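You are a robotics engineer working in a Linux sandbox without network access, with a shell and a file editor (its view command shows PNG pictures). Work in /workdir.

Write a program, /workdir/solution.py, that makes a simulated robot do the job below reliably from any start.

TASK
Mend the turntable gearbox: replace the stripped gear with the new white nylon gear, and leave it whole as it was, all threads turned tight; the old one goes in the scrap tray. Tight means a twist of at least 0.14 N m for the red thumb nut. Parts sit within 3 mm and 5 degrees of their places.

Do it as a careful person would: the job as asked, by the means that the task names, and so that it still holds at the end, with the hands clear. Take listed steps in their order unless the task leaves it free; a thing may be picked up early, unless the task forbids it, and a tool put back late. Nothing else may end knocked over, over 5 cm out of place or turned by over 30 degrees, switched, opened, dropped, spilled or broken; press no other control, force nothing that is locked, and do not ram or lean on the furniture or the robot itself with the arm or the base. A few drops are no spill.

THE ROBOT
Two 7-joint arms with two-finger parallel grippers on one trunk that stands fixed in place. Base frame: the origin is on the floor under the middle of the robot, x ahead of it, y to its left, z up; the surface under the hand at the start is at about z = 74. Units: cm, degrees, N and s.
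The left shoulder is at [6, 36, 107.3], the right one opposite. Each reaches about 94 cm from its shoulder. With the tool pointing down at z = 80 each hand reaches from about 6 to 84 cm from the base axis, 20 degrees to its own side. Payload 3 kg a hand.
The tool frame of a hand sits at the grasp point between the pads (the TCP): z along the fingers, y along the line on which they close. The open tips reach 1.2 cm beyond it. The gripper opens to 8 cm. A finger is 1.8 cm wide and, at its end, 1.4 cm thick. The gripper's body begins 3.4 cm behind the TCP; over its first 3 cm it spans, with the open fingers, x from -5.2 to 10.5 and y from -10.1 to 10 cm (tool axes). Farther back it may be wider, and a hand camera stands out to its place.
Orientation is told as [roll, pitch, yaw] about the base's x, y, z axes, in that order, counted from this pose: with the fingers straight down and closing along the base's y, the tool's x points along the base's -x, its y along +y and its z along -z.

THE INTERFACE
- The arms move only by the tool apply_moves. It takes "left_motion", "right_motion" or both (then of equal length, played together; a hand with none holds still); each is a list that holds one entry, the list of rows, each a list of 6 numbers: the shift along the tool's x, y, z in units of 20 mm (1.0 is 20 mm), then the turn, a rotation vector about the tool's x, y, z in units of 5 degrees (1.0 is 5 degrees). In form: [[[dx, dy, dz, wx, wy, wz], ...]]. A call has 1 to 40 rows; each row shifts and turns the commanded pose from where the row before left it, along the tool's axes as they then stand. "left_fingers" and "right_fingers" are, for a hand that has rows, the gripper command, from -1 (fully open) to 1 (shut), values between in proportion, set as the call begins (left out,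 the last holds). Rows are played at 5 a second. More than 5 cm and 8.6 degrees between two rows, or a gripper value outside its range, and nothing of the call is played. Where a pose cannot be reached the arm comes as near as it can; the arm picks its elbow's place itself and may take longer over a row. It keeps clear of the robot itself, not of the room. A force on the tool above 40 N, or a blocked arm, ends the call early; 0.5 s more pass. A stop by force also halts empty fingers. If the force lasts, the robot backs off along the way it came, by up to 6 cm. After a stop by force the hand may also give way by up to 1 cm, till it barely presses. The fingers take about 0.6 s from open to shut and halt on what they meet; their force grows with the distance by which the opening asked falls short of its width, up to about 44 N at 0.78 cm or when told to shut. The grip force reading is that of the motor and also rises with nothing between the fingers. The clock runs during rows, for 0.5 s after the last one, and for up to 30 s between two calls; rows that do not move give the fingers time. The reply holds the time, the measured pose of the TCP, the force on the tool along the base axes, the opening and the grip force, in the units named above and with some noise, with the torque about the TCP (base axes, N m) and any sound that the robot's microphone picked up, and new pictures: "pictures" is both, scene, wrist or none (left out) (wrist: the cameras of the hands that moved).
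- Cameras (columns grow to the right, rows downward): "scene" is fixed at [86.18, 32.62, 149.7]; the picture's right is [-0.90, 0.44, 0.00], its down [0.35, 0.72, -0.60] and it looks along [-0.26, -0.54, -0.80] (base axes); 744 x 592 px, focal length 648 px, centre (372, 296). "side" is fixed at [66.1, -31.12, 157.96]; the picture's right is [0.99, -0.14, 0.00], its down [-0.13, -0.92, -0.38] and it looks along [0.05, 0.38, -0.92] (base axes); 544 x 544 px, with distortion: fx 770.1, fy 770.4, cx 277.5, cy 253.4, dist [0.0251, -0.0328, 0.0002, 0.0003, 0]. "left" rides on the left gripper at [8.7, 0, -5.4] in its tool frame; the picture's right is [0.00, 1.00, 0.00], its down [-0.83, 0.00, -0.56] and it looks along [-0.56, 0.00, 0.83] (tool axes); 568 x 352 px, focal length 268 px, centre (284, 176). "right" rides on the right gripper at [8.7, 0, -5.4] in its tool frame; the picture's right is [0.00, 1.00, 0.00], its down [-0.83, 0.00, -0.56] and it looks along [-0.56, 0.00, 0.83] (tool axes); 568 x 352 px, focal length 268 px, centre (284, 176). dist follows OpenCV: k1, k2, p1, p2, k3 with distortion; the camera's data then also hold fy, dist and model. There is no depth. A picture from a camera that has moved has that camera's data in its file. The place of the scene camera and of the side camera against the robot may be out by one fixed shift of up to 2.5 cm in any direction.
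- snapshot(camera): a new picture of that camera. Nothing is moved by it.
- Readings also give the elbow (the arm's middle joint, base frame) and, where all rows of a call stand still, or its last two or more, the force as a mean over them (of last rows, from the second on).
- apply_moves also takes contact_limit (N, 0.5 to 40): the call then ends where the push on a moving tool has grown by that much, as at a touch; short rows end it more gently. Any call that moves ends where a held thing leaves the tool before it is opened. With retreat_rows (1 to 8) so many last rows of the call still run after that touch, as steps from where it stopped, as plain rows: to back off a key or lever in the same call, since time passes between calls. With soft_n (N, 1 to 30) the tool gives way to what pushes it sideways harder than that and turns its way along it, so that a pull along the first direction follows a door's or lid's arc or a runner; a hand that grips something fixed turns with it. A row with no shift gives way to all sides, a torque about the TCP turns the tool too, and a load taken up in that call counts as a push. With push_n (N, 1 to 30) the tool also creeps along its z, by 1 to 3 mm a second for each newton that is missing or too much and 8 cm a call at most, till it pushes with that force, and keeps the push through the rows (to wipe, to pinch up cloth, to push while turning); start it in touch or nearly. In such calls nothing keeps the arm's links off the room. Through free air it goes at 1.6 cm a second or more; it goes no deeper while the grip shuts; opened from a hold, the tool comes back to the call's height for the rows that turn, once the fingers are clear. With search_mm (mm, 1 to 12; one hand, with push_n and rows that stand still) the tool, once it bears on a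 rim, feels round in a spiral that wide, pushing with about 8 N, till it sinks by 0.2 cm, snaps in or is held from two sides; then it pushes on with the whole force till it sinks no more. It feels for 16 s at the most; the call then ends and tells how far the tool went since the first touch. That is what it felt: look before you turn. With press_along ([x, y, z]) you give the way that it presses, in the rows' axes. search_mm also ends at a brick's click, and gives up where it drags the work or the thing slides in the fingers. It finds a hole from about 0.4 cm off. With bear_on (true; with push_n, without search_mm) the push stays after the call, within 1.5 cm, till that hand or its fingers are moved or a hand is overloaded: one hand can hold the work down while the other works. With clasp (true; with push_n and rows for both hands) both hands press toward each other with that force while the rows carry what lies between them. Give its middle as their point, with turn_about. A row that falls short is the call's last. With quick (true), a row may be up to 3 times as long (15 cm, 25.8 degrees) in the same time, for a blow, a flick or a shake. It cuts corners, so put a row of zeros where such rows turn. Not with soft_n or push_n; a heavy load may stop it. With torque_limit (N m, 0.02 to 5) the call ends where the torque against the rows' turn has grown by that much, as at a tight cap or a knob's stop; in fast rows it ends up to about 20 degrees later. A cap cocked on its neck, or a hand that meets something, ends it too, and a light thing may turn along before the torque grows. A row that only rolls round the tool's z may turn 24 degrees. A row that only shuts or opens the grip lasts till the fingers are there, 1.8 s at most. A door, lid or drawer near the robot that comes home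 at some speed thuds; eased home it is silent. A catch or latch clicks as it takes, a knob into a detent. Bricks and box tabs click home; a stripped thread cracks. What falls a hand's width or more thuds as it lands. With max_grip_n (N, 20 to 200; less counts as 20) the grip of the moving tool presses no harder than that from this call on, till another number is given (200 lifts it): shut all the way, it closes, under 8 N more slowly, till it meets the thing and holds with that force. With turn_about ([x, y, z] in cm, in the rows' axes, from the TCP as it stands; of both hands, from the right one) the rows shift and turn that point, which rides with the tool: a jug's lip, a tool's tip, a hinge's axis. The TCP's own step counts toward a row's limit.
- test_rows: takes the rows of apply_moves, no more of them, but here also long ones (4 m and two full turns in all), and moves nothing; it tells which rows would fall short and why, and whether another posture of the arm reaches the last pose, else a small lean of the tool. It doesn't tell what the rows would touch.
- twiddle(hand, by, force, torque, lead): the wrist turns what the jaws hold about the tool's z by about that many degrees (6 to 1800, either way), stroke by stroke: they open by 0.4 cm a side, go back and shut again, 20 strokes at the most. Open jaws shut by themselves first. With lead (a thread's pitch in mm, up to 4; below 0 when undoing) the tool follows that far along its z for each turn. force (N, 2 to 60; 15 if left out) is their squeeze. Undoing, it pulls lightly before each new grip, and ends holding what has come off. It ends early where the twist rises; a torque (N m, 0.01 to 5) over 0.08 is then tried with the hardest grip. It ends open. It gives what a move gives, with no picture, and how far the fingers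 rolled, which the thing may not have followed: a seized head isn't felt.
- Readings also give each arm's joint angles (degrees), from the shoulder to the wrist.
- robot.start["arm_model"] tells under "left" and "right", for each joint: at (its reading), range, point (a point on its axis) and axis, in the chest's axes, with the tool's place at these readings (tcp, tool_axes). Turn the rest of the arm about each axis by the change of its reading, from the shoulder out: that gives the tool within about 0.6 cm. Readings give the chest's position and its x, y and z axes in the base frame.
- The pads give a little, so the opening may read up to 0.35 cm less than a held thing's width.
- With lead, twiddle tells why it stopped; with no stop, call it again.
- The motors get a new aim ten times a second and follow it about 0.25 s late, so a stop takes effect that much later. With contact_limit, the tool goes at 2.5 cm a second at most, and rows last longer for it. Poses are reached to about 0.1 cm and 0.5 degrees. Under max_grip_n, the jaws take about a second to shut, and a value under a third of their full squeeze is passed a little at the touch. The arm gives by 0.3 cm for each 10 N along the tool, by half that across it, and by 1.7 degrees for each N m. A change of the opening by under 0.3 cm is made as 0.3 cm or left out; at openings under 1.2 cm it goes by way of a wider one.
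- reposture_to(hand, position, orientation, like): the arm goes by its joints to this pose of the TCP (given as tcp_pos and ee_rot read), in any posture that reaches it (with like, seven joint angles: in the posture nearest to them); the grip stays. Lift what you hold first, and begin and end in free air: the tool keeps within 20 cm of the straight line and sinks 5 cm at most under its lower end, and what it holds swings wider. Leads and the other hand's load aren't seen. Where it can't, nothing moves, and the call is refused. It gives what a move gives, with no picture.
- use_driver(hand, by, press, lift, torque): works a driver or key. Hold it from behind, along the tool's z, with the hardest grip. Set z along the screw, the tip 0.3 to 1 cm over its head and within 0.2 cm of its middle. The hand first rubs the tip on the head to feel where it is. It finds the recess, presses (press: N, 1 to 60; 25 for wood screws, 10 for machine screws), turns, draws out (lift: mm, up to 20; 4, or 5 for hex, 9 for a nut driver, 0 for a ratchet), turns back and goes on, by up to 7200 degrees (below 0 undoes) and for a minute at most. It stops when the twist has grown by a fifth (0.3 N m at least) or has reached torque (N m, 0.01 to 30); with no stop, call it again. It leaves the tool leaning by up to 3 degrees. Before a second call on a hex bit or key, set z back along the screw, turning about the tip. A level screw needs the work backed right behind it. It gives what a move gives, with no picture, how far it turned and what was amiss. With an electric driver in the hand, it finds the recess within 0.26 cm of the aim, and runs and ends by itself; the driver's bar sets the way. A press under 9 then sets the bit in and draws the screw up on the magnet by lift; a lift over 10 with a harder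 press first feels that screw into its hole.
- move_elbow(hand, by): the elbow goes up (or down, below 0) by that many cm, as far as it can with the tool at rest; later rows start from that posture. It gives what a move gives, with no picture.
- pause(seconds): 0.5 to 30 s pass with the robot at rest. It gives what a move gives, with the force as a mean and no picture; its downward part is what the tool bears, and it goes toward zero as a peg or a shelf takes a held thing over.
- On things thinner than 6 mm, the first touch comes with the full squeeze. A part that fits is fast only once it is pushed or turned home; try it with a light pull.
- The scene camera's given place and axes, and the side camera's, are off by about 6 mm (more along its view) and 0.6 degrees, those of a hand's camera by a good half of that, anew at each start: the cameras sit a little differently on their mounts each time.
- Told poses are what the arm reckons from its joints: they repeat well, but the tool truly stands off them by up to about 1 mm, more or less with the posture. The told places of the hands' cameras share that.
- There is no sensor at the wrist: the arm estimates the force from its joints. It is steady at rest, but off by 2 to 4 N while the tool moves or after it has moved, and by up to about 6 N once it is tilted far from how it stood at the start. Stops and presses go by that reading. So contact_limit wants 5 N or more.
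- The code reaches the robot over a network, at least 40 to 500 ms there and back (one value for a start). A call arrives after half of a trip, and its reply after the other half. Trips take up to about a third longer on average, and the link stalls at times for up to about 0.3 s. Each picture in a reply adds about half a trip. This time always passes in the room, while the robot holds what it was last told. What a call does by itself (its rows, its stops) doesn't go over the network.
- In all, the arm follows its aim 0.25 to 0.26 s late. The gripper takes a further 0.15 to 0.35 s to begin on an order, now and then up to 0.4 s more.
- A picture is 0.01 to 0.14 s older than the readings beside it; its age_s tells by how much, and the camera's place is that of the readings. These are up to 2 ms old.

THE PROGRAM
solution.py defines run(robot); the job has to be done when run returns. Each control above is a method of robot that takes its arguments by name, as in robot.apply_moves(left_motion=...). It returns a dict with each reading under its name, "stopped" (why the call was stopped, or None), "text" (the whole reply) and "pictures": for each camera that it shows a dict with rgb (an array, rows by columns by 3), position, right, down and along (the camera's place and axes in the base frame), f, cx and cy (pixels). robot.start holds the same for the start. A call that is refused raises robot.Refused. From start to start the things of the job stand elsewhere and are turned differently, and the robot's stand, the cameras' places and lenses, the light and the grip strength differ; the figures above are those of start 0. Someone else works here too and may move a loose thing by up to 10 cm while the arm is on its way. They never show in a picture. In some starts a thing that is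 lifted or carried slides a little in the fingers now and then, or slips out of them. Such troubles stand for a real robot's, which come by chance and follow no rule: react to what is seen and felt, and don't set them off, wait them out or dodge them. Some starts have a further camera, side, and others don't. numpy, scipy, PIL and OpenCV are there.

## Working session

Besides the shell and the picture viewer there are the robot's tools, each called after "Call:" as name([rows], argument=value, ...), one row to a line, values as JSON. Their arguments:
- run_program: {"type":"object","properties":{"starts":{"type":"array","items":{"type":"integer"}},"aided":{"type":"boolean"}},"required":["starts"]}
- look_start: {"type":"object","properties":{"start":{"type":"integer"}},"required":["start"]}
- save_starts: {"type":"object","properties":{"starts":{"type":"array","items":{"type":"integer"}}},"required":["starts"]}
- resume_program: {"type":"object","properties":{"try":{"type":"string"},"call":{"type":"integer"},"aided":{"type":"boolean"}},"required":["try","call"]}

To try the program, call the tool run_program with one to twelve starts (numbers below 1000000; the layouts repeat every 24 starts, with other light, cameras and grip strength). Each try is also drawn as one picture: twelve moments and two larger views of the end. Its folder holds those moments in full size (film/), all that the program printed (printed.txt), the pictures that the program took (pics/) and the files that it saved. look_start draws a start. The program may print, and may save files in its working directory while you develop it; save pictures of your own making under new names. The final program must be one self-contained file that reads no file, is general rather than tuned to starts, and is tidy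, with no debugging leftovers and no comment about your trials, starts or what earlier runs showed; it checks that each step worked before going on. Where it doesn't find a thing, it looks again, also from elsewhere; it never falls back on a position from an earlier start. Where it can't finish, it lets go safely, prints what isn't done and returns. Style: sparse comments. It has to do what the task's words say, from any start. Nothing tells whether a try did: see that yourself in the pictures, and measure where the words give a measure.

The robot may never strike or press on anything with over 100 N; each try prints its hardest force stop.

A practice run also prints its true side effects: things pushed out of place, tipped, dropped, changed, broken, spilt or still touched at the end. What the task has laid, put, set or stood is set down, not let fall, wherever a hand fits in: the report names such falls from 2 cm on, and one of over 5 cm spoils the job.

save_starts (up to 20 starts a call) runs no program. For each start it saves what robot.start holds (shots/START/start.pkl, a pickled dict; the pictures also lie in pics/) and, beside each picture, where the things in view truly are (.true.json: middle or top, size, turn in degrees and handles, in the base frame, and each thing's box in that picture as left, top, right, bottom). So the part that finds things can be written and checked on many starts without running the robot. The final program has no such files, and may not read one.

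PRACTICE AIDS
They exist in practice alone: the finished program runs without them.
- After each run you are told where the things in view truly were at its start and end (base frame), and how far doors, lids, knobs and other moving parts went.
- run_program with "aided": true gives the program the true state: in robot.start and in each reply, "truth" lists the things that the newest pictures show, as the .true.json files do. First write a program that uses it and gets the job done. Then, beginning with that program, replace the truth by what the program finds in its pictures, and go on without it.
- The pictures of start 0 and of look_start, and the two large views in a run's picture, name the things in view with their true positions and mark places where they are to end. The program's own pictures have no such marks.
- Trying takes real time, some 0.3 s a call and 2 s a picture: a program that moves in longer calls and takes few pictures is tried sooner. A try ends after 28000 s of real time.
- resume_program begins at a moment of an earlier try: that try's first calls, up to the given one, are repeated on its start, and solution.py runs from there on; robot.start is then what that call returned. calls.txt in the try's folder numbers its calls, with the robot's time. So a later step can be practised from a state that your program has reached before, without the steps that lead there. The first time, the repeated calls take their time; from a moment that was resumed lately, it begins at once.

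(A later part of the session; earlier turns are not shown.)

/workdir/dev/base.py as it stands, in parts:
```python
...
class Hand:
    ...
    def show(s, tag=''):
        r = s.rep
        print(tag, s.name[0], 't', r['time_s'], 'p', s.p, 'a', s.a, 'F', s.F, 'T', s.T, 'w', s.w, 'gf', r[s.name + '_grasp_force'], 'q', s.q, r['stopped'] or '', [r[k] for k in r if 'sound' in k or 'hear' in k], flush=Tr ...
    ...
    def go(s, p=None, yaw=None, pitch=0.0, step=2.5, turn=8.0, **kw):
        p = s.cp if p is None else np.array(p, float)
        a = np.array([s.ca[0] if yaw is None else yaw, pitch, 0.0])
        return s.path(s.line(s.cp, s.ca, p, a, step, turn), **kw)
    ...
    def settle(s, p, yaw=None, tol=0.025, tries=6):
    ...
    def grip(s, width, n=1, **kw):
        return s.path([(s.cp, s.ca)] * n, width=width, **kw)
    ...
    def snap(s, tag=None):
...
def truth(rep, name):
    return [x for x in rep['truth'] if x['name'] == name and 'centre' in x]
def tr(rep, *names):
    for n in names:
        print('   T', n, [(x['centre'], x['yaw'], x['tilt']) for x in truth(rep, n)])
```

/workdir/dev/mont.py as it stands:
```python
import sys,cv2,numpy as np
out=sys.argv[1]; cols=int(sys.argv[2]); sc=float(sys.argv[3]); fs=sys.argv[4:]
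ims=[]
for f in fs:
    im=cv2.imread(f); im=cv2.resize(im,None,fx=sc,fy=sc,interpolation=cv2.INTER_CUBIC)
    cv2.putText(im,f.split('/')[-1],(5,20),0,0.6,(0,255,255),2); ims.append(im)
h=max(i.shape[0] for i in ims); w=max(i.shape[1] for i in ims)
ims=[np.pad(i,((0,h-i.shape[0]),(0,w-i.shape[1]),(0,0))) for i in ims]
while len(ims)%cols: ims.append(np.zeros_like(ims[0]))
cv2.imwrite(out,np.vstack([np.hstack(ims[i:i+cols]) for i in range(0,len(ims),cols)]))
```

View /workdir/v/m.png

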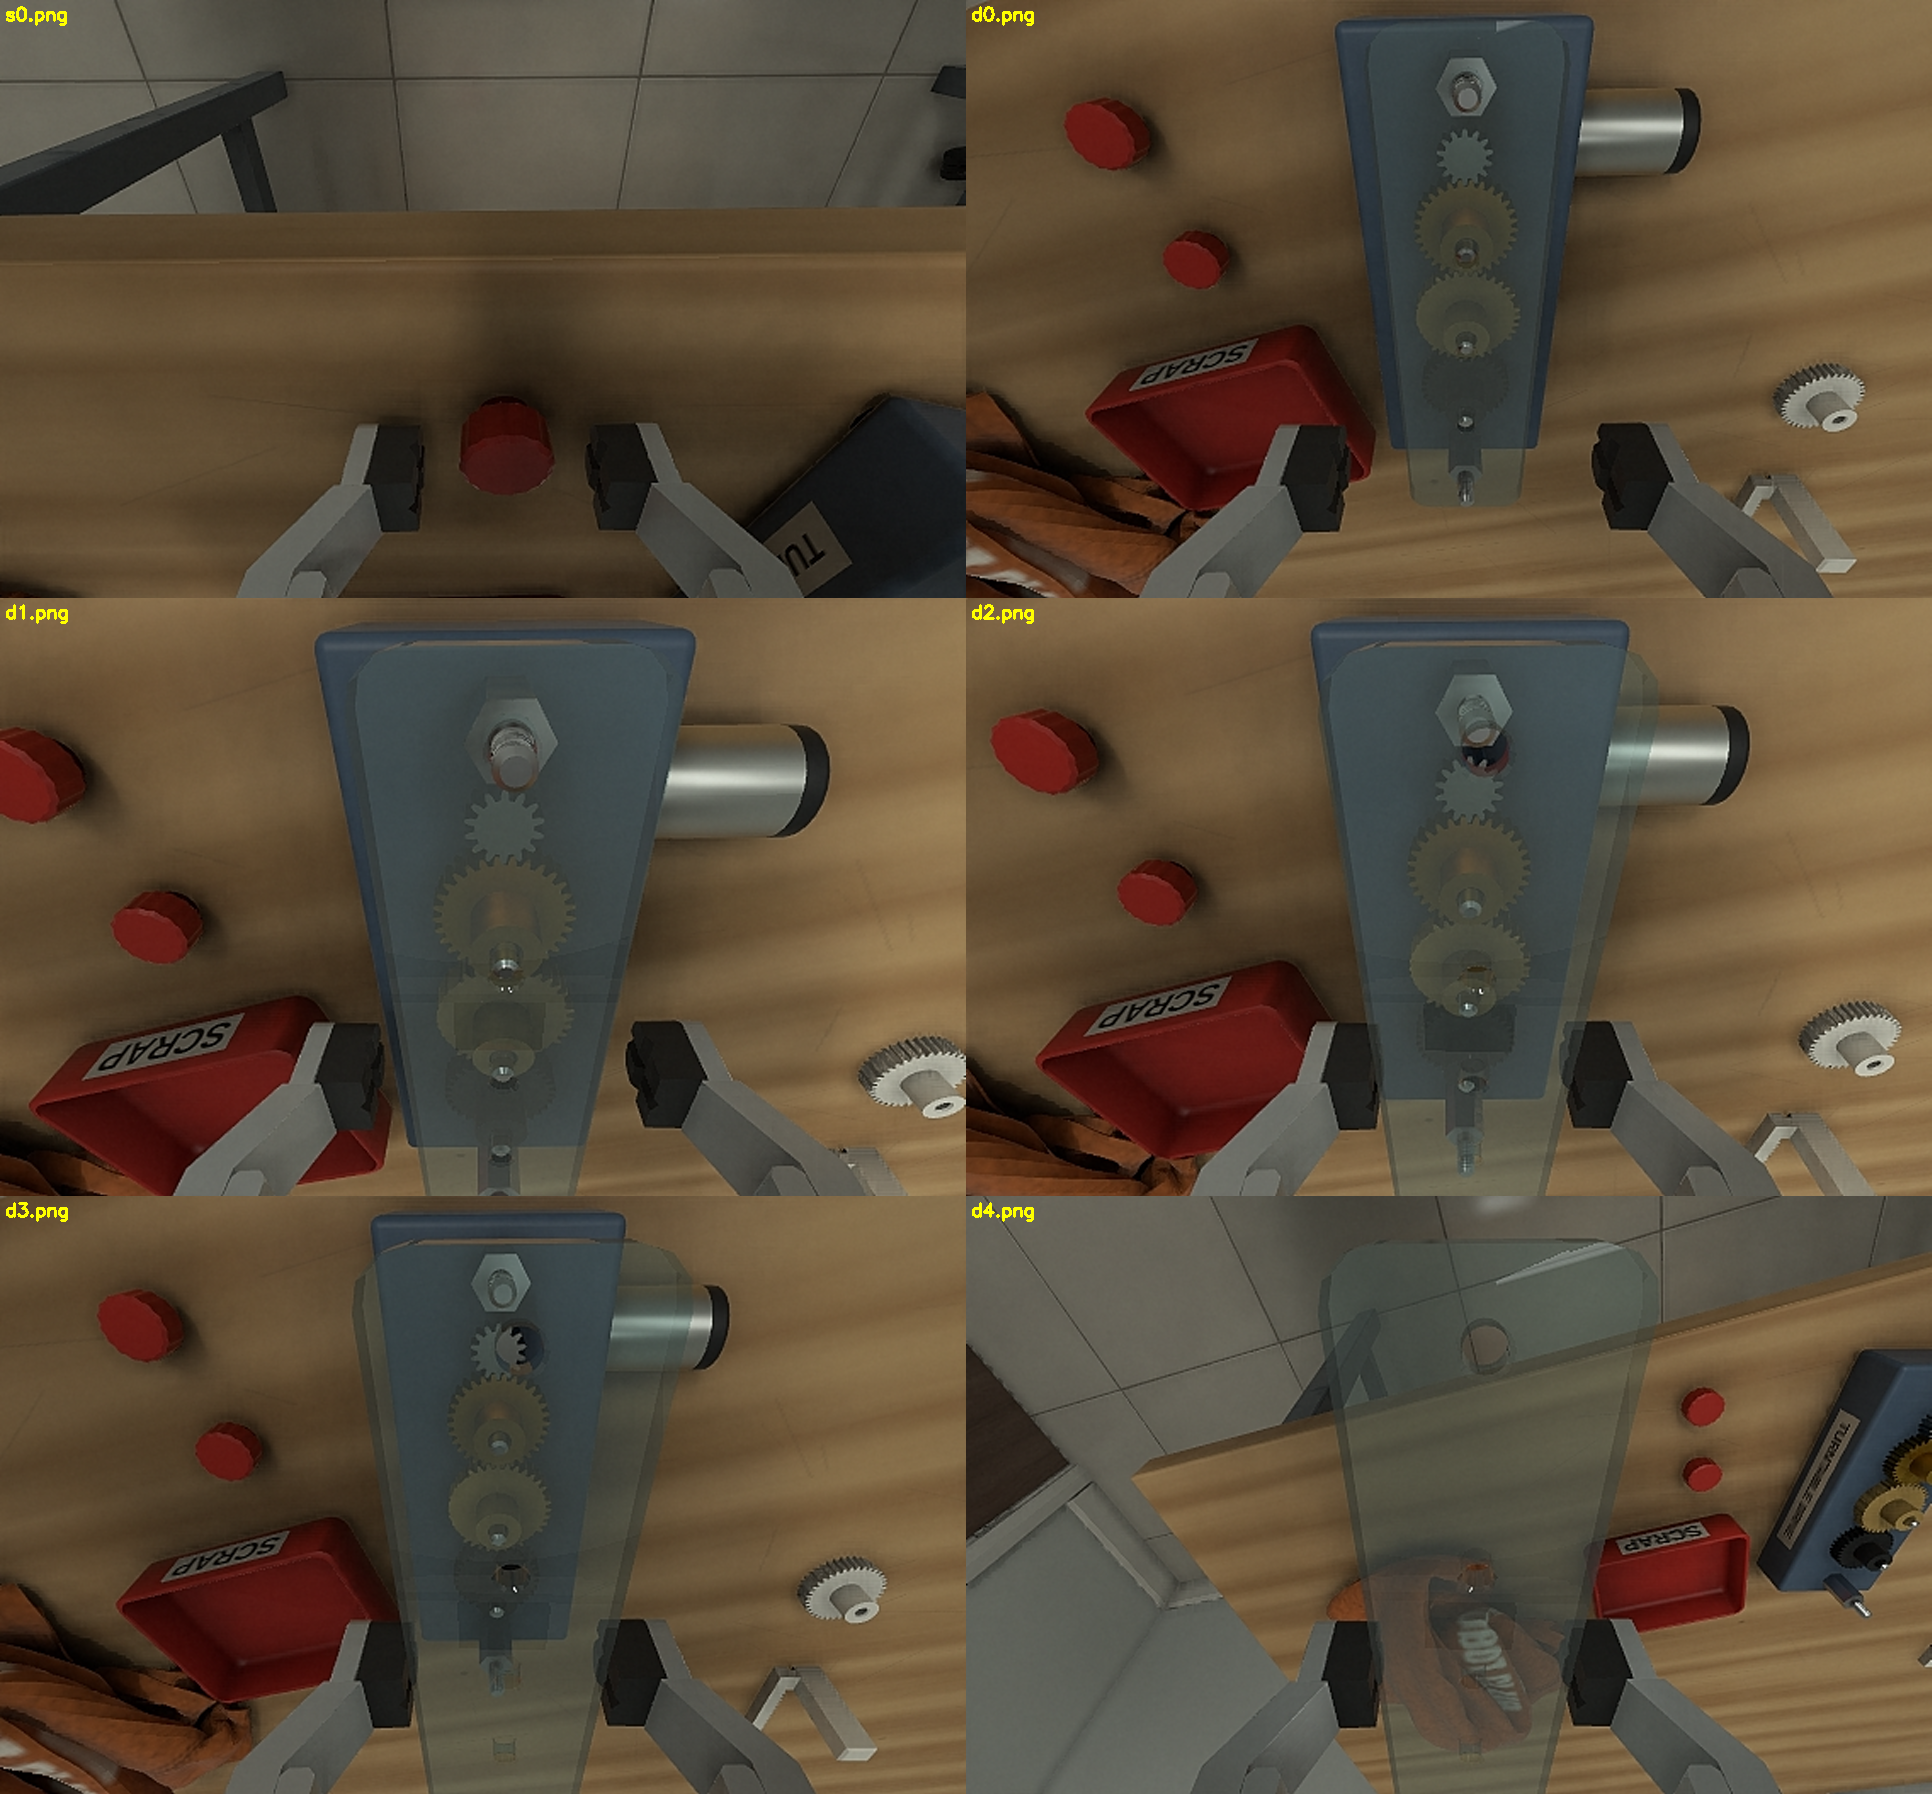

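View /workdir/v/m2.png

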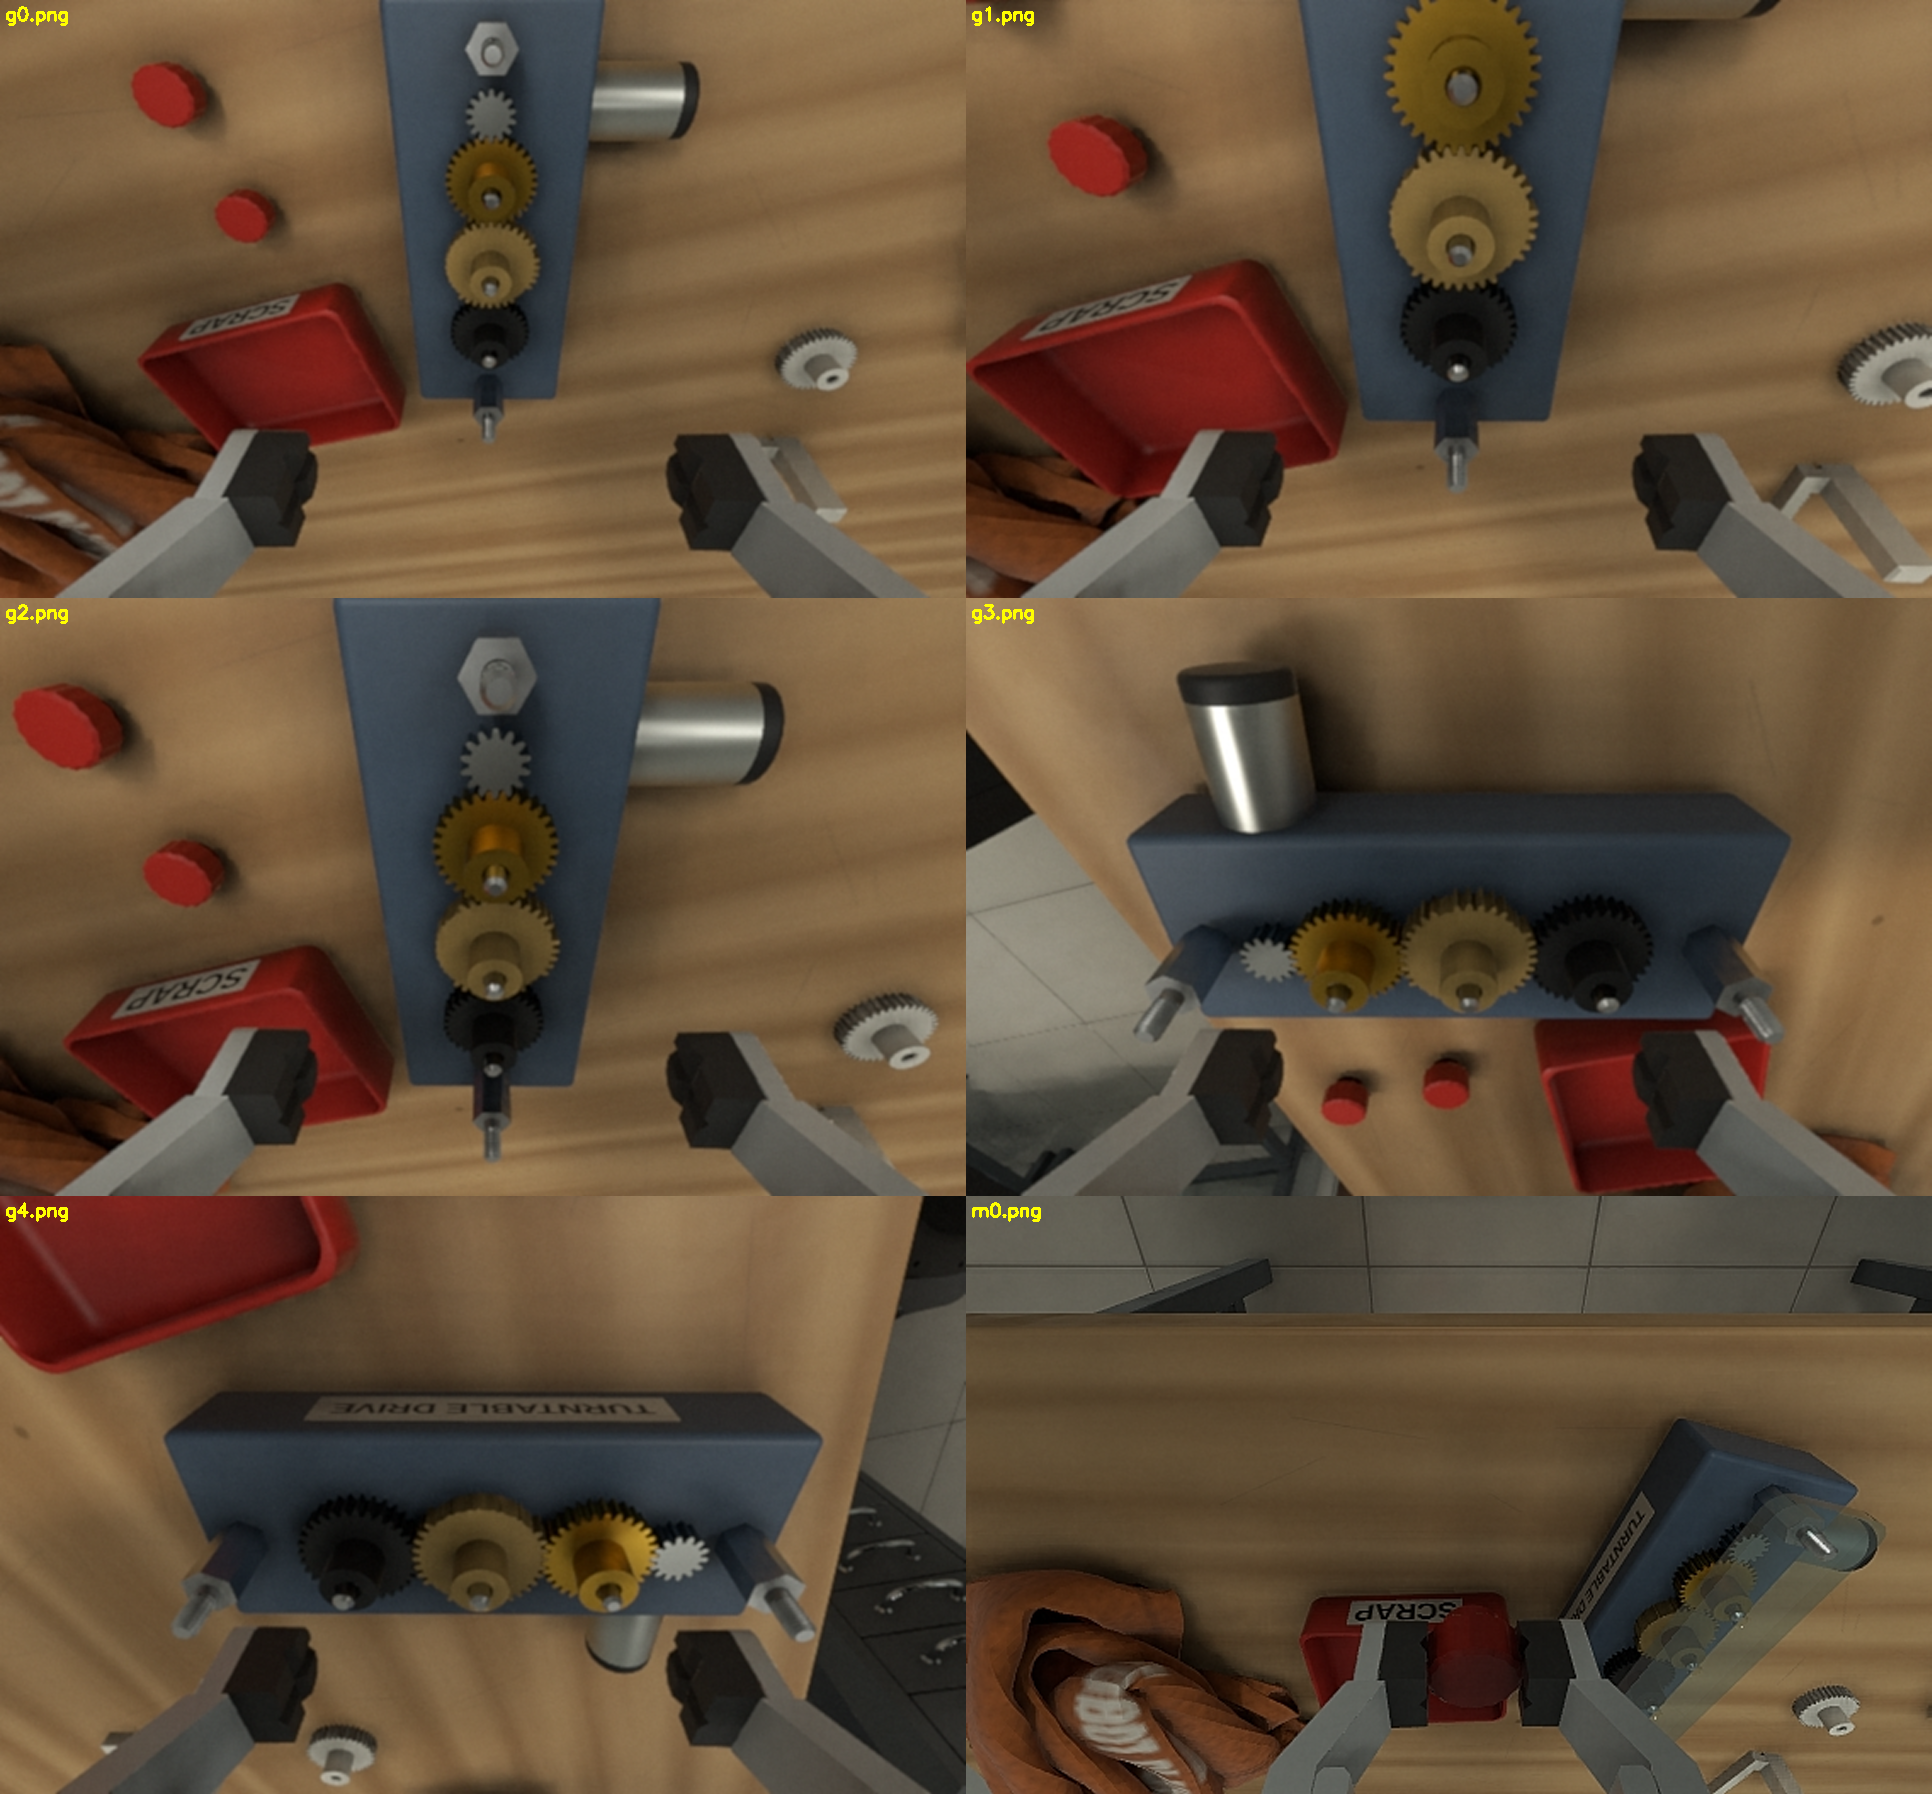

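```bash
cd /workdir; tail -3 runs/007_start1/calls.txt; cat > dev/e6.py <<'E'
def run(robot):
    t0 = time.time()
    L, H = Hand(robot, 'left'), Hand(robot, 'right')
    def T(*n):
        r = robot.snapshot(camera='scene'); tr(r, *n); return r
    r = T('stripped gear', 'white nylon gear')
    c = np.array(truth(r, 'stripped gear')[0]['centre']); yaw = -15
    g = np.array(truth(r, 'white nylon gear')[0]['centre'])
    L.go([*c[:2], 82.3], yaw, width=2.6)
    L.settle([*c[:2], 79.55]); L.show(); L.snap('h0')
    L.grip(0, max_grip_n=25); L.show('gripped'); L.snap('h1')
    ax = L.p.copy()
    L.z(81.0, step=0.1); L.show(); L.snap('h2')
    L.z(82.6, step=0.1); L.show(); L.snap('h3'); T('stripped gear')
    L.z(85); L.snap('h4')
    L.go([60, 12, 85], 0); L.z(76.5); L.z(75.6, step=0.1, contact_limit=5); L.show('set'); L.grip(3); L.z(85)
    L.go([*g[:2], 80], 0); L.snap('i0')
    L.settle([*g[:2], 76.15]); L.show(); L.snap('i1')
    L.grip(0, max_grip_n=25); L.show('gripped'); L.snap('i2')
    L.z(85); T('white nylon gear')
    L.go([*ax[:2], 85], yaw); L.snap('i3')
    L.settle([*ax[:2], 82.6]); L.show(); L.snap('i4'); T('white nylon gear')
    for z in np.arange(82.4, 79.3, -0.2):
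        L.z(z, step=0.1); L.show('%.1f' % z)
        if L.F[2] > 8: break
    L.snap('i5'); T('white nylon gear', 'brass gear', 'black gear', 'gearbox case')
    for k in range(8):
        L.go(None, L.ca[0] + 2); L.show('turn')
    L.snap('i6'); T('white nylon gear', 'brass gear', 'black gear', 'gearbox case')
    print('real', time.time() - t0)
E
cat dev/base.py dev/e6.py > solution.py
```

```text
135 268.0 s apply_moves
136 268.1 s snapshot
137 271.1 s apply_moves
```

Call:
resume_program(try="runs/007_start1", call=137, aided=true)

```text
start 1: the program ran to its end; ended at 345 s after 74 calls; force stops 0; side effects: drive middle is still touched; drive cover is still touched; picture: runs/008_start1/film.png
truly, at the start (base frame, cm): gearbox case middle [66.6, -4.0, 77.4], turned -15.0 degrees; brass gear middle [63.2, -5.0, 78.4], turned -15.0 degrees; white nylon gear middle [78.6, 9.5, 75.0], turned 0.0 degrees; black gear middle [69.7, -6.7, 78.4], turned -15.0 degrees; gearbox cover middle [66.1, -5.8, 79.8], turned -15.0 degrees; red thumb nut middle [59.2, -3.9, 80.9], turned -15.0 degrees; red thumb nut middle [73.1, -7.6, 80.9], turned -15.0 degrees; stripped gear middle [66.4, -5.8, 78.4], turned -15.0 degrees; scrap tray top [71.9, -18.5, 74.4], turned -88.0 degrees; blue t-shirt middle [74.5, 28.4, 76.6], its own corners (two of the hem, then the upper outer ends) [[65.7, 33.1, 74.2], [77.3, 21.3, 74.2], [79.2, 23.5, 75.6], [72.3, 35.8, 74.1]], the middle of its top edge [85.2, 22.0, 74.8], 20% lying open; scrap tray middle [71.9, -18.5, 75.4], turned -88.0 degrees; orange t-shirt middle [76.5, -36.5, 76.6], its own corners (two of the hem, then the upper outer ends) [[77.9, -26.6, 74.2], [70.8, -41.6, 74.2], [73.5, -42.6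, 75.6], [82.7, -31.9, 74.1]], the middle of its top edge [74.1, -48.8, 74.8], 20% lying open
truly, at the end (base frame, cm): gearbox case middle [66.6, -3.9, 77.4], turned -15.0 degrees; brass gear middle [63.2, -4.9, 78.4], turned -15.0 degrees; white nylon gear middle [66.5, -5.8, 78.4], turned 1.0 degrees; black gear middle [69.7, -6.6, 78.4], turned -15.0 degrees; gearbox cover middle [52.0, -29.9, 94.6], turned -15.0 degrees; red thumb nut middle [58.0, -16.0, 74.8], turned 28.0 degrees; red thumb nut middle [63.1, -15.8, 74.8], turned 24.0 degrees; stripped gear middle [60.1, 12.0, 75.0], turned 0.0 degrees; scrap tray top [71.9, -18.5, 74.4], turned -88.0 degrees; scrap tray middle [71.9, -18.5, 75.4], turned -88.0 degrees; rack jaw middle [88.5, 7.5, 76.5], turned 165.0 degrees; orange t-shirt middle [76.5, -36.5, 76.6], its own corners (two of the hem, then the upper outer ends) [[77.9, -26.6, 74.2], [70.8, -41.6, 74.2], [73.5, -42.6, 75.6], [82.7, -31.9, 74.1]], the middle of its top edge [74.1, -48.8, 74.8], 20% lying open; blue t-shirt middle [74.5, 28.4, 76.6], its own corners (two of the hem, then the upper outer ends) [[65.7, 33.1, 74.2], [77.3, 21.3, 74.2], [79.2, 23.5, 75.6], [72.3, 35.8, 74.1]], the middle of its top edge [85.2, 22.0, 74.8], 20% lying open
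.4 gf 23.0 q [28.  52.9  8.8 78.4 -9.2 49.  24.5]  []
80.2 l t 334.2 p [66.41 -5.74 80.16] a [-14.8  -0.3  -0.2] F [ 1.1 -0.3 -0.1] T [-0.13  0.05  0.02] w 1.4 gf 23.5 q [28.  53.2  8.8 78.2 -9.2 48.9 24.5]  []
80.0 l t 335.2 p [66.41 -5.74 79.99] a [-14.8  -0.3  -0.2] F [0.8 0.4 0.3] T [-0.2   0.06  0.  ] w 1.4 gf 22.8 q [28.  53.4  8.8 78.1 -9.2 48.8 24.5]  []
79.8 l t 336.2 p [66.42 -5.74 79.77] a [-14.8  -0.3  -0.2] F [ 0.2 -0.4  0.5] T [-0.15  0.02 -0.02] w 1.4 gf 23.1 q [28.  53.6  8.7 78.1 -9.2 48.6 24.5]  []
79.6 l t 337.2 p [66.41 -5.76 79.51] a [-14.8  -0.3  -0.2] F [ 0.3 -0.1  1.3] T [-0.16  0.06 -0.03] w 1.4 gf 22.8 q [28.  53.9  8.7 77.9 -9.3 48.5 24.5]  []
79.4 l t 338.2 p [66.42 -5.76 79.47] a [-14.8  -0.3  -0.2] F [-0.7 -0.3  2.2] T [-0.13 -0.07 -0.02] w 1.4 gf 22.8 q [28.1 54.   8.7 77.9 -9.3 48.5 24.5]  []
   T white nylon gear [([66.4, -5.8, 78.4], -15.0, 0)]
   T brass gear [([63.2, -4.9, 78.4], -15.0, 0)]
   T black gear [([69.7, -6.6, 78.4], -15.0, 0)]
   T gearbox case [([66.6, -3.9, 77.4], -15.0, 0)]
turn l t 339.4 p [66.44 -5.75 79.47] a [-13.   -0.2  -0.1] F [-0.8 -0.4  4.1] T [-0.1   0.   -0.03] w 1.4 gf 23.2 q [28.3 54.   8.3 77.7 -9.  48.6 26.2]  []
turn l t 340.2 p [66.44 -5.73 79.46] a [-11.1  -0.1   0. ] F [-0.6 -0.8  3.8] T [-0.15  0.09 -0.05] w 1.4 gf 22.6 q [28.6 54.1  7.9 77.6 -8.6 48.8 27.9]  []
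turn l t 341.0 p [66.44 -5.74 79.46] a [-9.  -0.1  0. ] F [ 0.5 -0.8  3.8] T [-0.16  0.2  -0.01] w 1.4 gf 22.9 q [29.  54.   7.5 77.6 -8.2 48.8 29.8]  []
turn l t 341.8 p [66.43 -5.77 79.46] a [-6.8 -0.1  0. ] F [-0.2  0.9  5.1] T [-0.11  0.19  0.01] w 1.4 gf 23.4 q [29.3 54.   7.1 77.6 -7.8 48.8 31.8]  []
turn l t 342.6 p [66.43 -5.77 79.46] a [-5.  -0.2  0. ] F [0.5 1.  4.2] T [-0.21  0.26  0.  ] w 1.4 gf 23.4 q [29.5 54.   6.8 77.6 -7.4 48.7 33.4]  []
turn l t 343.4 p [66.44 -5.76 79.46] a [-2.9 -0.2  0. ] F [ 0.  -1.3  4.2] T [-0.09  0.21  0.04] w 1.4 gf 22.9 q [29.8 54.   6.4 77.6 -7.  48.7 35.3]  []
turn l t 344.2 p [66.45 -5.75 79.46] a [-1.1 -0.2  0. ] F [-1.  -1.2  4. ] T [-0.09  0.14  0.07] w 1.4 gf 23.2 q [30.  53.9  6.1 77.6 -6.7 48.7 36.9]  []
turn l t 345.0 p [66.45 -5.75 79.46] a [ 0.9 -0.2  0. ] F [-0.5 -0.2  3.7] T [-0.21  0.11  0.06] w 1.4 gf 22.9 q [30.3 53.9  5.7 77.6 -6.3 48.7 38.8]  []
   T white nylon gear [([66.5, -5.8, 78.4], 1.0, 0)]
   T brass gear [([63.2, -4.9, 78.4], -15.0, 0)]
   T black gear [([69.7, -6.6, 78.4], -15.0, 0)]
   T gearbox case [([66.6, -3.9, 77.4], -15.0, 0)]
real 78.64818096160889
```

```bash
cd /workdir; R=$(ls -d runs/* | tail -1); echo $R; cut -c1-210 $R/printed.txt | head -60;  python3 dev/mont.py v/m.png 3 1.15 $R/h?.png $R/i?.png
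```

```text
runs/008_start1
   T stripped gear [([66.4, -5.7, 78.4], -15.0, 0)]
   T white nylon gear [([78.6, 9.5, 75.0], 0.0, 0)]
 l t 281.0 p [66.4  -5.71 79.53] a [-15.4  -0.2  -0.2] F [-0.5  0.   0.8] T [-0.26  0.16  0.07] w 2.57 gf 0.0 q [ 26.8  54.1  10.3  77.9 -11.   48.7  24.8]  []
gripped l t 282.6 p [66.38 -5.72 79.52] a [-15.4  -0.2  -0.1] F [-0.5  0.   0.8] T [-0.27  0.16  0.06] w 1.4 gf 21.6 q [ 26.9  54.1  10.3  77.9 -11.   48.8  24.8]  []
 l t 286.4 p [66.37 -5.7  81.04] a [-15.4  -0.2  -0.1] F [ 0.1 -0.7  0.3] T [-0.14  0.03  0.08] w 1.4 gf 21.7 q [ 26.7  52.4  10.5  78.6 -10.8  49.8  24.7]  []
 l t 290.4 p [66.41 -5.69 82.63] a [-15.4  -0.2  -0.1] F [-0.2  0.4  0.3] T [-0.27 -0.03  0.06] w 1.4 gf 21.6 q [ 26.6  50.7  10.7  79.  -10.5  51.   24.6]  []
   T stripped gear [([66.4, -5.7, 81.5], -15.0, 0)]
set l t 297.5 p [60.14 11.95 76.12] a [-0.4 -0.4  0.2] F [ 0.7 -0.1  1.7] T [-0.13  0.29 -0.07] w 1.4 gf 21.9 q [ 18.   37.6   5.5 115.9  -8.1  26.6  29.3] stopped in row 7 (left hand): the force on the tool ch
 l t 311.0 p [78.59  9.52 76.1 ] a [-0.   0.1 -0.1] F [-0.9  0.   1.6] T [-0.19  0.07  0.02] w 3.0 gf 0.0 q [17.  67.1  5.2 58.  -5.7 55.2 22.3]  []
gripped l t 313.0 p [78.58  9.51 76.1 ] a [-0.   0.1 -0.1] F [-0.9  0.   1.5] T [-0.18  0.06  0.02] w 1.4 gf 23.0 q [17.  67.1  5.2 58.  -5.7 55.2 22.3]  []
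   T white nylon gear [([78.6, 9.5, 83.9], 0.0, 0)]
 l t 321.9 p [66.36 -5.73 82.57] a [-14.8  -0.3  -0.2] F [-0.1 -1.   2.8] T [-0.14  0.05  0.02] w 1.4 gf 22.9 q [27.7 50.6  9.1 79.2 -9.  50.5 24.4]  []
   T white nylon gear [([66.4, -5.7, 81.5], -15.0, 1)]
82.4 l t 323.2 p [66.37 -5.73 82.42] a [-14.8  -0.3  -0.2] F [-0.5 -1.9  2.1] T [-0.03 -0.04  0.  ] w 1.4 gf 22.8 q [27.7 50.7  9.1 79.1 -9.  50.5 24.4]  []
82.2 l t 324.2 p [66.36 -5.72 82.16] a [-14.8  -0.3  -0.2] F [ 0.1 -1.4  1.6] T [-0.06  0.01 -0.02] w 1.4 gf 22.6 q [27.8 51.   9.1 79.  -9.  50.3 24.5]  []
82.0 l t 325.2 p [66.38 -5.73 82.03] a [-14.8  -0.3  -0.2] F [-0.2 -0.6  1.4] T [-0.12 -0.02 -0.05] w 1.4 gf 23.0 q [27.8 51.2  9.1 79.  -9.  50.2 24.5]  []
81.8 l t 326.2 p [66.38 -5.72 81.82] a [-14.8  -0.3  -0.2] F [ 0.7 -0.8  1.8] T [-0.11  0.05 -0.01] w 1.4 gf 23.4 q [27.8 51.4  9.  78.9 -9.1 50.  24.5]  []
81.6 l t 327.2 p [66.39 -5.73 81.57] a [-14.8  -0.3  -0.2] F [ 0.6 -0.5  1.8] T [-0.12  0.05  0.02] w 1.4 gf 22.4 q [27.8 51.6  9.  78.8 -9.1 49.9 24.5]  []
81.4 l t 328.2 p [66.37 -5.74 81.36] a [-14.8  -0.3  -0.2] F [ 0.2 -1.1  1.3] T [-0.04 -0.04  0.03] w 1.4 gf 22.8 q [27.9 51.9  9.  78.7 -9.1 49.7 24.5]  []
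81.2 l t 329.2 p [66.39 -5.75 81.22] a [-14.8  -0.3  -0.2] F [ 0.7 -0.8  1.2] T [-0.1   0.08  0.06] w 1.4 gf 23.0 q [27.9 52.   8.9 78.7 -9.1 49.6 24.5]  []
81.0 l t 330.2 p [66.4  -5.73 80.98] a [-14.8  -0.3  -0.2] F [ 1.2 -0.3  1.2] T [-0.13  0.14  0.05] w 1.4 gf 23.0 q [27.9 52.3  8.9 78.6 -9.1 49.5 24.5]  []
80.8 l t 331.2 p [66.4  -5.74 80.85] a [-14.8  -0.3  -0.2] F [ 0.4 -0.5  1. ] T [-0.11  0.06  0.05] w 1.4 gf 23.2 q [27.9 52.4  8.9 78.5 -9.2 49.4 24.5]  []
80.6 l t 332.2 p [66.38 -5.73 80.59] a [-14.8  -0.3  -0.2] F [-0.4 -0.7  0.7] T [-0.13 -0.03 -0.01] w 1.4 gf 22.5 q [27.9 52.7  8.9 78.5 -9.2 49.2 24.5]  []
80.4 l t 333.2 p [66.39 -5.74 80.39] a [-14.8  -0.3  -0.2] F [ 0.5 -0.1  0.7] T [-0.21  0.06 -0.02] w 1.4 gf 23.0 q [28.  52.9  8.8 78.4 -9.2 49.  24.5]  []
80.2 l t 334.2 p [66.41 -5.74 80.16] a [-14.8  -0.3  -0.2] F [ 1.1 -0.3 -0.1] T [-0.13  0.05  0.02] w 1.4 gf 23.5 q [28.  53.2  8.8 78.2 -9.2 48.9 24.5]  []
80.0 l t 335.2 p [66.41 -5.74 79.99] a [-14.8  -0.3  -0.2] F [0.8 0.4 0.3] T [-0.2   0.06  0.  ] w 1.4 gf 22.8 q [28.  53.4  8.8 78.1 -9.2 48.8 24.5]  []
79.8 l t 336.2 p [66.42 -5.74 79.77] a [-14.8  -0.3  -0.2] F [ 0.2 -0.4  0.5] T [-0.15  0.02 -0.02] w 1.4 gf 23.1 q [28.  53.6  8.7 78.1 -9.2 48.6 24.5]  []
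79.6 l t 337.2 p [66.41 -5.76 79.51] a [-14.8  -0.3  -0.2] F [ 0.3 -0.1  1.3] T [-0.16  0.06 -0.03] w 1.4 gf 22.8 q [28.  53.9  8.7 77.9 -9.3 48.5 24.5]  []
79.4 l t 338.2 p [66.42 -5.76 79.47] a [-14.8  -0.3  -0.2] F [-0.7 -0.3  2.2] T [-0.13 -0.07 -0.02] w 1.4 gf 22.8 q [28.1 54.   8.7 77.9 -9.3 48.5 24.5]  []
   T white nylon gear [([66.4, -5.8, 78.4], -15.0, 0)]
   T brass gear [([63.2, -4.9, 78.4], -15.0, 0)]
   T black gear [([69.7, -6.6, 78.4], -15.0, 0)]
   T gearbox case [([66.6, -3.9, 77.4], -15.0, 0)]
turn l t 339.4 p [66.44 -5.75 79.47] a [-13.   -0.2  -0.1] F [-0.8 -0.4  4.1] T [-0.1   0.   -0.03] w 1.4 gf 23.2 q [28.3 54.   8.3 77.7 -9.  48.6 26.2]  []
turn l t 340.2 p [66.44 -5.73 79.46] a [-11.1  -0.1   0. ] F [-0.6 -0.8  3.8] T [-0.15  0.09 -0.05] w 1.4 gf 22.6 q [28.6 54.1  7.9 77.6 -8.6 48.8 27.9]  []
turn l t 341.0 p [66.44 -5.74 79.46] a [-9.  -0.1  0. ] F [ 0.5 -0.8  3.8] T [-0.16  0.2  -0.01] w 1.4 gf 22.9 q [29.  54.   7.5 77.6 -8.2 48.8 29.8]  []
turn l t 341.8 p [66.43 -5.77 79.46] a [-6.8 -0.1  0. ] F [-0.2  0.9  5.1] T [-0.11  0.19  0.01] w 1.4 gf 23.4 q [29.3 54.   7.1 77.6 -7.8 48.8 31.8]  []
turn l t 342.6 p [66.43 -5.77 79.46] a [-5.  -0.2  0. ] F [0.5 1.  4.2] T [-0.21  0.26  0.  ] w 1.4 gf 23.4 q [29.5 54.   6.8 77.6 -7.4 48.7 33.4]  []
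turn l t 343.4 p [66.44 -5.76 79.46] a [-2.9 -0.2  0. ] F [ 0.  -1.3  4.2] T [-0.09  0.21  0.04] w 1.4 gf 22.9 q [29.8 54.   6.4 77.6 -7.  48.7 35.3]  []
turn l t 344.2 p [66.45 -5.75 79.46] a [-1.1 -0.2  0. ] F [-1.  -1.2  4. ] T [-0.09  0.14  0.07] w 1.4 gf 23.2 q [30.  53.9  6.1 77.6 -6.7 48.7 36.9]  []
turn l t 345.0 p [66.45 -5.75 79.46] a [ 0.9 -0.2  0. ] F [-0.5 -0.2  3.7] T [-0.21  0.11  0.06] w 1.4 gf 22.9 q [30.3 53.9  5.7 77.6 -6.3 48.7 38.8]  []
   T white nylon gear [([66.5, -5.8, 78.4], 1.0, 0)]
   T brass gear [([63.2, -4.9, 78.4], -15.0, 0)]
   T black gear [([69.7, -6.6, 78.4], -15.0, 0)]
   T gearbox case [([66.6, -3.9, 77.4], -15.0, 0)]
real 78.64818096160889
```

```bash
cd /workdir; cat > dev/e7.py <<'E'
def run(robot):
    t0 = time.time()
    L, H = Hand(robot, 'left'), Hand(robot, 'right')
    def T(*n):
        r = robot.snapshot(camera='scene'); tr(r, *n); return r
    r = T('stripped gear', 'white nylon gear')
    c = np.array(truth(r, 'stripped gear')[0]['centre']); yaw = -15
    u = np.array([np.cos(np.radians(yaw)), np.sin(np.radians(yaw)), 0]); v = np.cross([0, 0, 1], u)
    L.go([*c[:2], 82.3], yaw, width=2.6)
    L.settle([*c[:2], 79.55])
    L.grip(0, max_grip_n=25); L.show('gripped')
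    ax = L.p * [1, 1, 0]
    L.z(82.6, step=0.3)
    for d in [0.08 * v, -0.08 * v, 0.13 * v, -0.13 * v, 0.1 * u, -0.1 * u, 0.18 * v, -0.18 * v, 0.15 * u, -0.15 * u, 0.25 * v]:
        L.settle(ax + d + [0, 0, 82.5], yaw)
        L.z(80.5, step=0.15, contact_limit=7); print('off', d @ u, d @ v, 'end', (L.p - ax) @ u, (L.p - ax) @ v, L.p[2], L.F, L.rep['stopped'] is not None)
        L.z(82.6, step=0.4)
    T('stripped gear', 'gearbox case')
    L.settle(ax + [0, 0, 82.5], yaw); L.z(79.4, step=0.15, contact_limit=7); L.show(); L.grip(3); L.z(85); L.go([55, 20, 95], 0)
    r = T('stripped gear', 'gearbox case')
    cv = np.array([66.11, -5.74, 0])
    H.go(cv + [0, 0, 86], yaw)
    for d, dy in [(0 * v, 0), (0.08 * v, 0), (-0.08 * v, 0), (0.08 * u, 0), (-0.08 * u, 0), (0 * v, 0.6), (0 * v, -0.6), (0.13 * v, 0), (-0.13 * v, 0), (0.13 * u, 0), (-0.13 * u, 0), (0 * v, 1.1), (0 * v, -1.1), (0.2 * v, 0), (0.2 * u, 0)]:
        H.settle(cv + d + [0, 0, 81.9], yaw + dy)
        H.z(80.3, step=0.15, contact_limit=7); print('off', d @ u, d @ v, dy, 'end', (H.p - cv) @ u, (H.p - cv) @ v, H.p[2], H.a, H.F, H.T, H.rep['stopped'] is not None)
        T('gearbox cover')
        H.z(82.0, step=0.4)
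    T('gearbox cover', 'gearbox case')
    print('real', time.time() - t0)
E
cat dev/base.py dev/e7.py > solution.py
```

```text
(no output)
```

Call:
resume_program(try="runs/007_start1", call=137, aided=true)

```text
start 1: the program ran to its end; ended at 561 s after 228 calls; force stops 0; side effects: drive cover is still touched; picture: runs/009_start1/film.png
truly, at the start (base frame, cm): gearbox case middle [66.6, -4.0, 77.4], turned -15.0 degrees; brass gear middle [63.2, -5.0, 78.4], turned -15.0 degrees; white nylon gear middle [78.6, 9.5, 75.0], turned 0.0 degrees; black gear middle [69.7, -6.7, 78.4], turned -15.0 degrees; gearbox cover middle [66.1, -5.8, 79.8], turned -15.0 degrees; red thumb nut middle [59.2, -3.9, 80.9], turned -15.0 degrees; red thumb nut middle [73.1, -7.6, 80.9], turned -15.0 degrees; stripped gear middle [66.4, -5.8, 78.4], turned -15.0 degrees; scrap tray top [71.9, -18.5, 74.4], turned -88.0 degrees; blue t-shirt middle [74.5, 28.4, 76.6], its own corners (two of the hem, then the upper outer ends) [[65.7, 33.1, 74.2], [77.3, 21.3, 74.2], [79.2, 23.5, 75.6], [72.3, 35.8, 74.1]], the middle of its top edge [85.2, 22.0, 74.8], 20% lying open; scrap tray middle [71.9, -18.5, 75.4], turned -88.0 degrees; orange t-shirt middle [76.5, -36.5, 76.6], its own corners (two of the hem, then the upper outer ends) [[77.9, -26.6, 74.2], [70.8, -41.6, 74.2], [73.5, -42.6, 75.6], [82.7, -31.9, 74.1]], the middle of its top edge [74.1, -48.8, 74.8], 20% lying open
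truly, at the end (base frame, cm): gearbox case middle [66.6, -3.9, 77.4], turned -15.0 degrees; brass gear middle [63.3, -4.9, 78.4], turned -15.0 degrees; white nylon gear middle [78.6, 9.5, 75.0], turned 0.0 degrees; black gear middle [69.7, -6.6, 78.4], turned -15.0 degrees; gearbox cover middle [66.4, -5.7, 81.6], turned -15.0 degrees; red thumb nut middle [58.0, -16.0, 74.8], turned 28.0 degrees; red thumb nut middle [63.1, -15.8, 74.8], turned 24.0 degrees; stripped gear middle [66.4, -5.7, 78.4], turned -15.0 degrees; scrap tray top [71.9, -18.5, 74.4], turned -88.0 degrees; scrap tray middle [71.9, -18.5, 75.4], turned -88.0 degrees; rack jaw middle [88.5, 7.5, 76.5], turned 165.0 degrees; blue t-shirt middle [74.5, 28.4, 76.6], its own corners (two of the hem, then the upper outer ends) [[65.7, 33.1, 74.2], [77.3, 21.3, 74.2], [79.2, 23.5, 75.6], [72.3, 35.8, 74.1]], the middle of its top edge [85.2, 22.0, 74.8], 20% lying open; orange t-shirt middle [76.5, -36.5, 76.6], its own corners (two of the hem, then the upper outer ends) [[77.9, -26.6, 74.2], [70.8, -41.6, 74.2], [73.5, -42.6, 75.6], [82.7, -31.9, 74.1]], the middle of its top edge [74.1, -48.8, 74.8], 20% lying open; folded teal t-shirt middle [73.4, 53.1, 77.1], turned -89.0 degrees; folded teal t-shirt middle [73.7, 52.3, 75.0], turned -91.0 degrees
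se
   T gearbox cover [([66.1, -5.7, 79.8], -15.0, 1)]
off 0.08 1.6565394608488167e-18 0 end 0.032259468780903515 -0.04311991041240386 80.24 [-14.9   0.1  -0.3] [-1.1  2.4  1.2] [-0.01 -0.02  0.05] False
   T gearbox cover [([66.2, -5.7, 79.8], -15.0, 1)]
off -0.08 -1.6565394608488167e-18 0 end -0.059850236487152736 -0.04709510794584612 80.21 [-15.2   0.    0. ] [ 0.9  0.3 -0.2] [0.09 0.03 0.18] False
   T gearbox cover [([66.1, -5.7, 79.8], -15.0, 1)]
off 0.0 0.0 0.6 end 0.04570810086342552 0.02260021051801578 81.35 [-14.5  -0.2   0. ] [-0.7  0.3 -0.3] [ 0.14 -0.06 -0.15] True
   T gearbox cover [([66.2, -5.6, 81.0], -14.0, 1)]
off 0.0 0.0 -0.6 end -0.023801393886622845 -0.02708308787885687 80.26 [-15.3  -0.1  -0.1] [1.1 0.2 0.4] [0.12 0.07 0.49] False
   T gearbox cover [([66.1, -5.7, 79.9], -15.0, 1)]
off 2.8382106297892135e-18 0.13 0 end 0.06174492339697244 0.0786610731855458 81.39 [-14.9  -0.1   0. ] [ 0.6  0.1 -0.8] [ 0.07  0.11 -0.05] True
   T gearbox cover [([66.2, -5.6, 81.0], -15.0, 1)]
off -2.8382106297892135e-18 -0.13 0 end 0.003281693992230367 -0.05088448176547977 80.22 [-15.   -0.1  -0.1] [ 0.5 -0.4  1.1] [0.36 0.1  0.03] False
   T gearbox cover [([66.1, -5.7, 79.8], -15.0, 1)]
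off 0.13 3.125557492873529e-18 0 end 0.0895215148170446 0.01363445579633727 81.36 [-15.2   0.1  -0.1] [-0.1  0.2  0.9] [ 0.02 -0.01 -0.04] True
   T gearbox cover [([66.2, -5.6, 81.0], -15.0, 1)]
off -0.13 -3.125557492873529e-18 0 end -0.06054374002837145 -0.005869884443261355 80.23 [-15.1  -0.1   0.1] [3.1 0.2 0.2] [0.01 0.1  0.01] False
   T gearbox cover [([66.1, -5.6, 79.8], -15.0, 1)]
off 0.0 0.0 1.1 end 0.05606086266752613 -0.01603682253354613 81.39 [-14.1  -0.3   0.1] [ 0.3 -0.7  0.3] [ 0.2   0.06 -0.03] True
   T gearbox cover [([66.2, -5.7, 81.0], -14.0, 1)]
off 0.0 0.0 -1.1 end 0.04898979485566961 -0.02828427124746032 81.32 [-15.7   0.4   0.2] [ 1.9  0.1 -0.5] [0.1  0.3  0.05] True
   T gearbox cover [([66.2, -5.6, 80.9], -16.0, 1)]
off -5.37302472207311e-18 0.2 0 end 0.012569304827493633 0.2621869801804683 81.5 [-15.3   0.   -0.1] [ 2.1 -0.6  0. ] [ 0.12  0.3  -0.03] True
   T gearbox cover [([66.2, -5.4, 81.1], -15.0, 1)]
off 0.20000000000000004 5.876072128098849e-18 0 end 0.24924602792534253 0.03572698648695875 81.47 [-14.8   0.   -0.1] [-0.2  1.  -0.9] [-0.04 -0.08 -0.09] True
   T gearbox cover [([66.4, -5.7, 81.1], -15.0, 1)]
   T gearbox cover [([66.4, -5.7, 81.6], -15.0, 1)]
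   T gearbox case [([66.6, -3.9, 77.4], -15.0, 0)]
real 263.70226979255676
```

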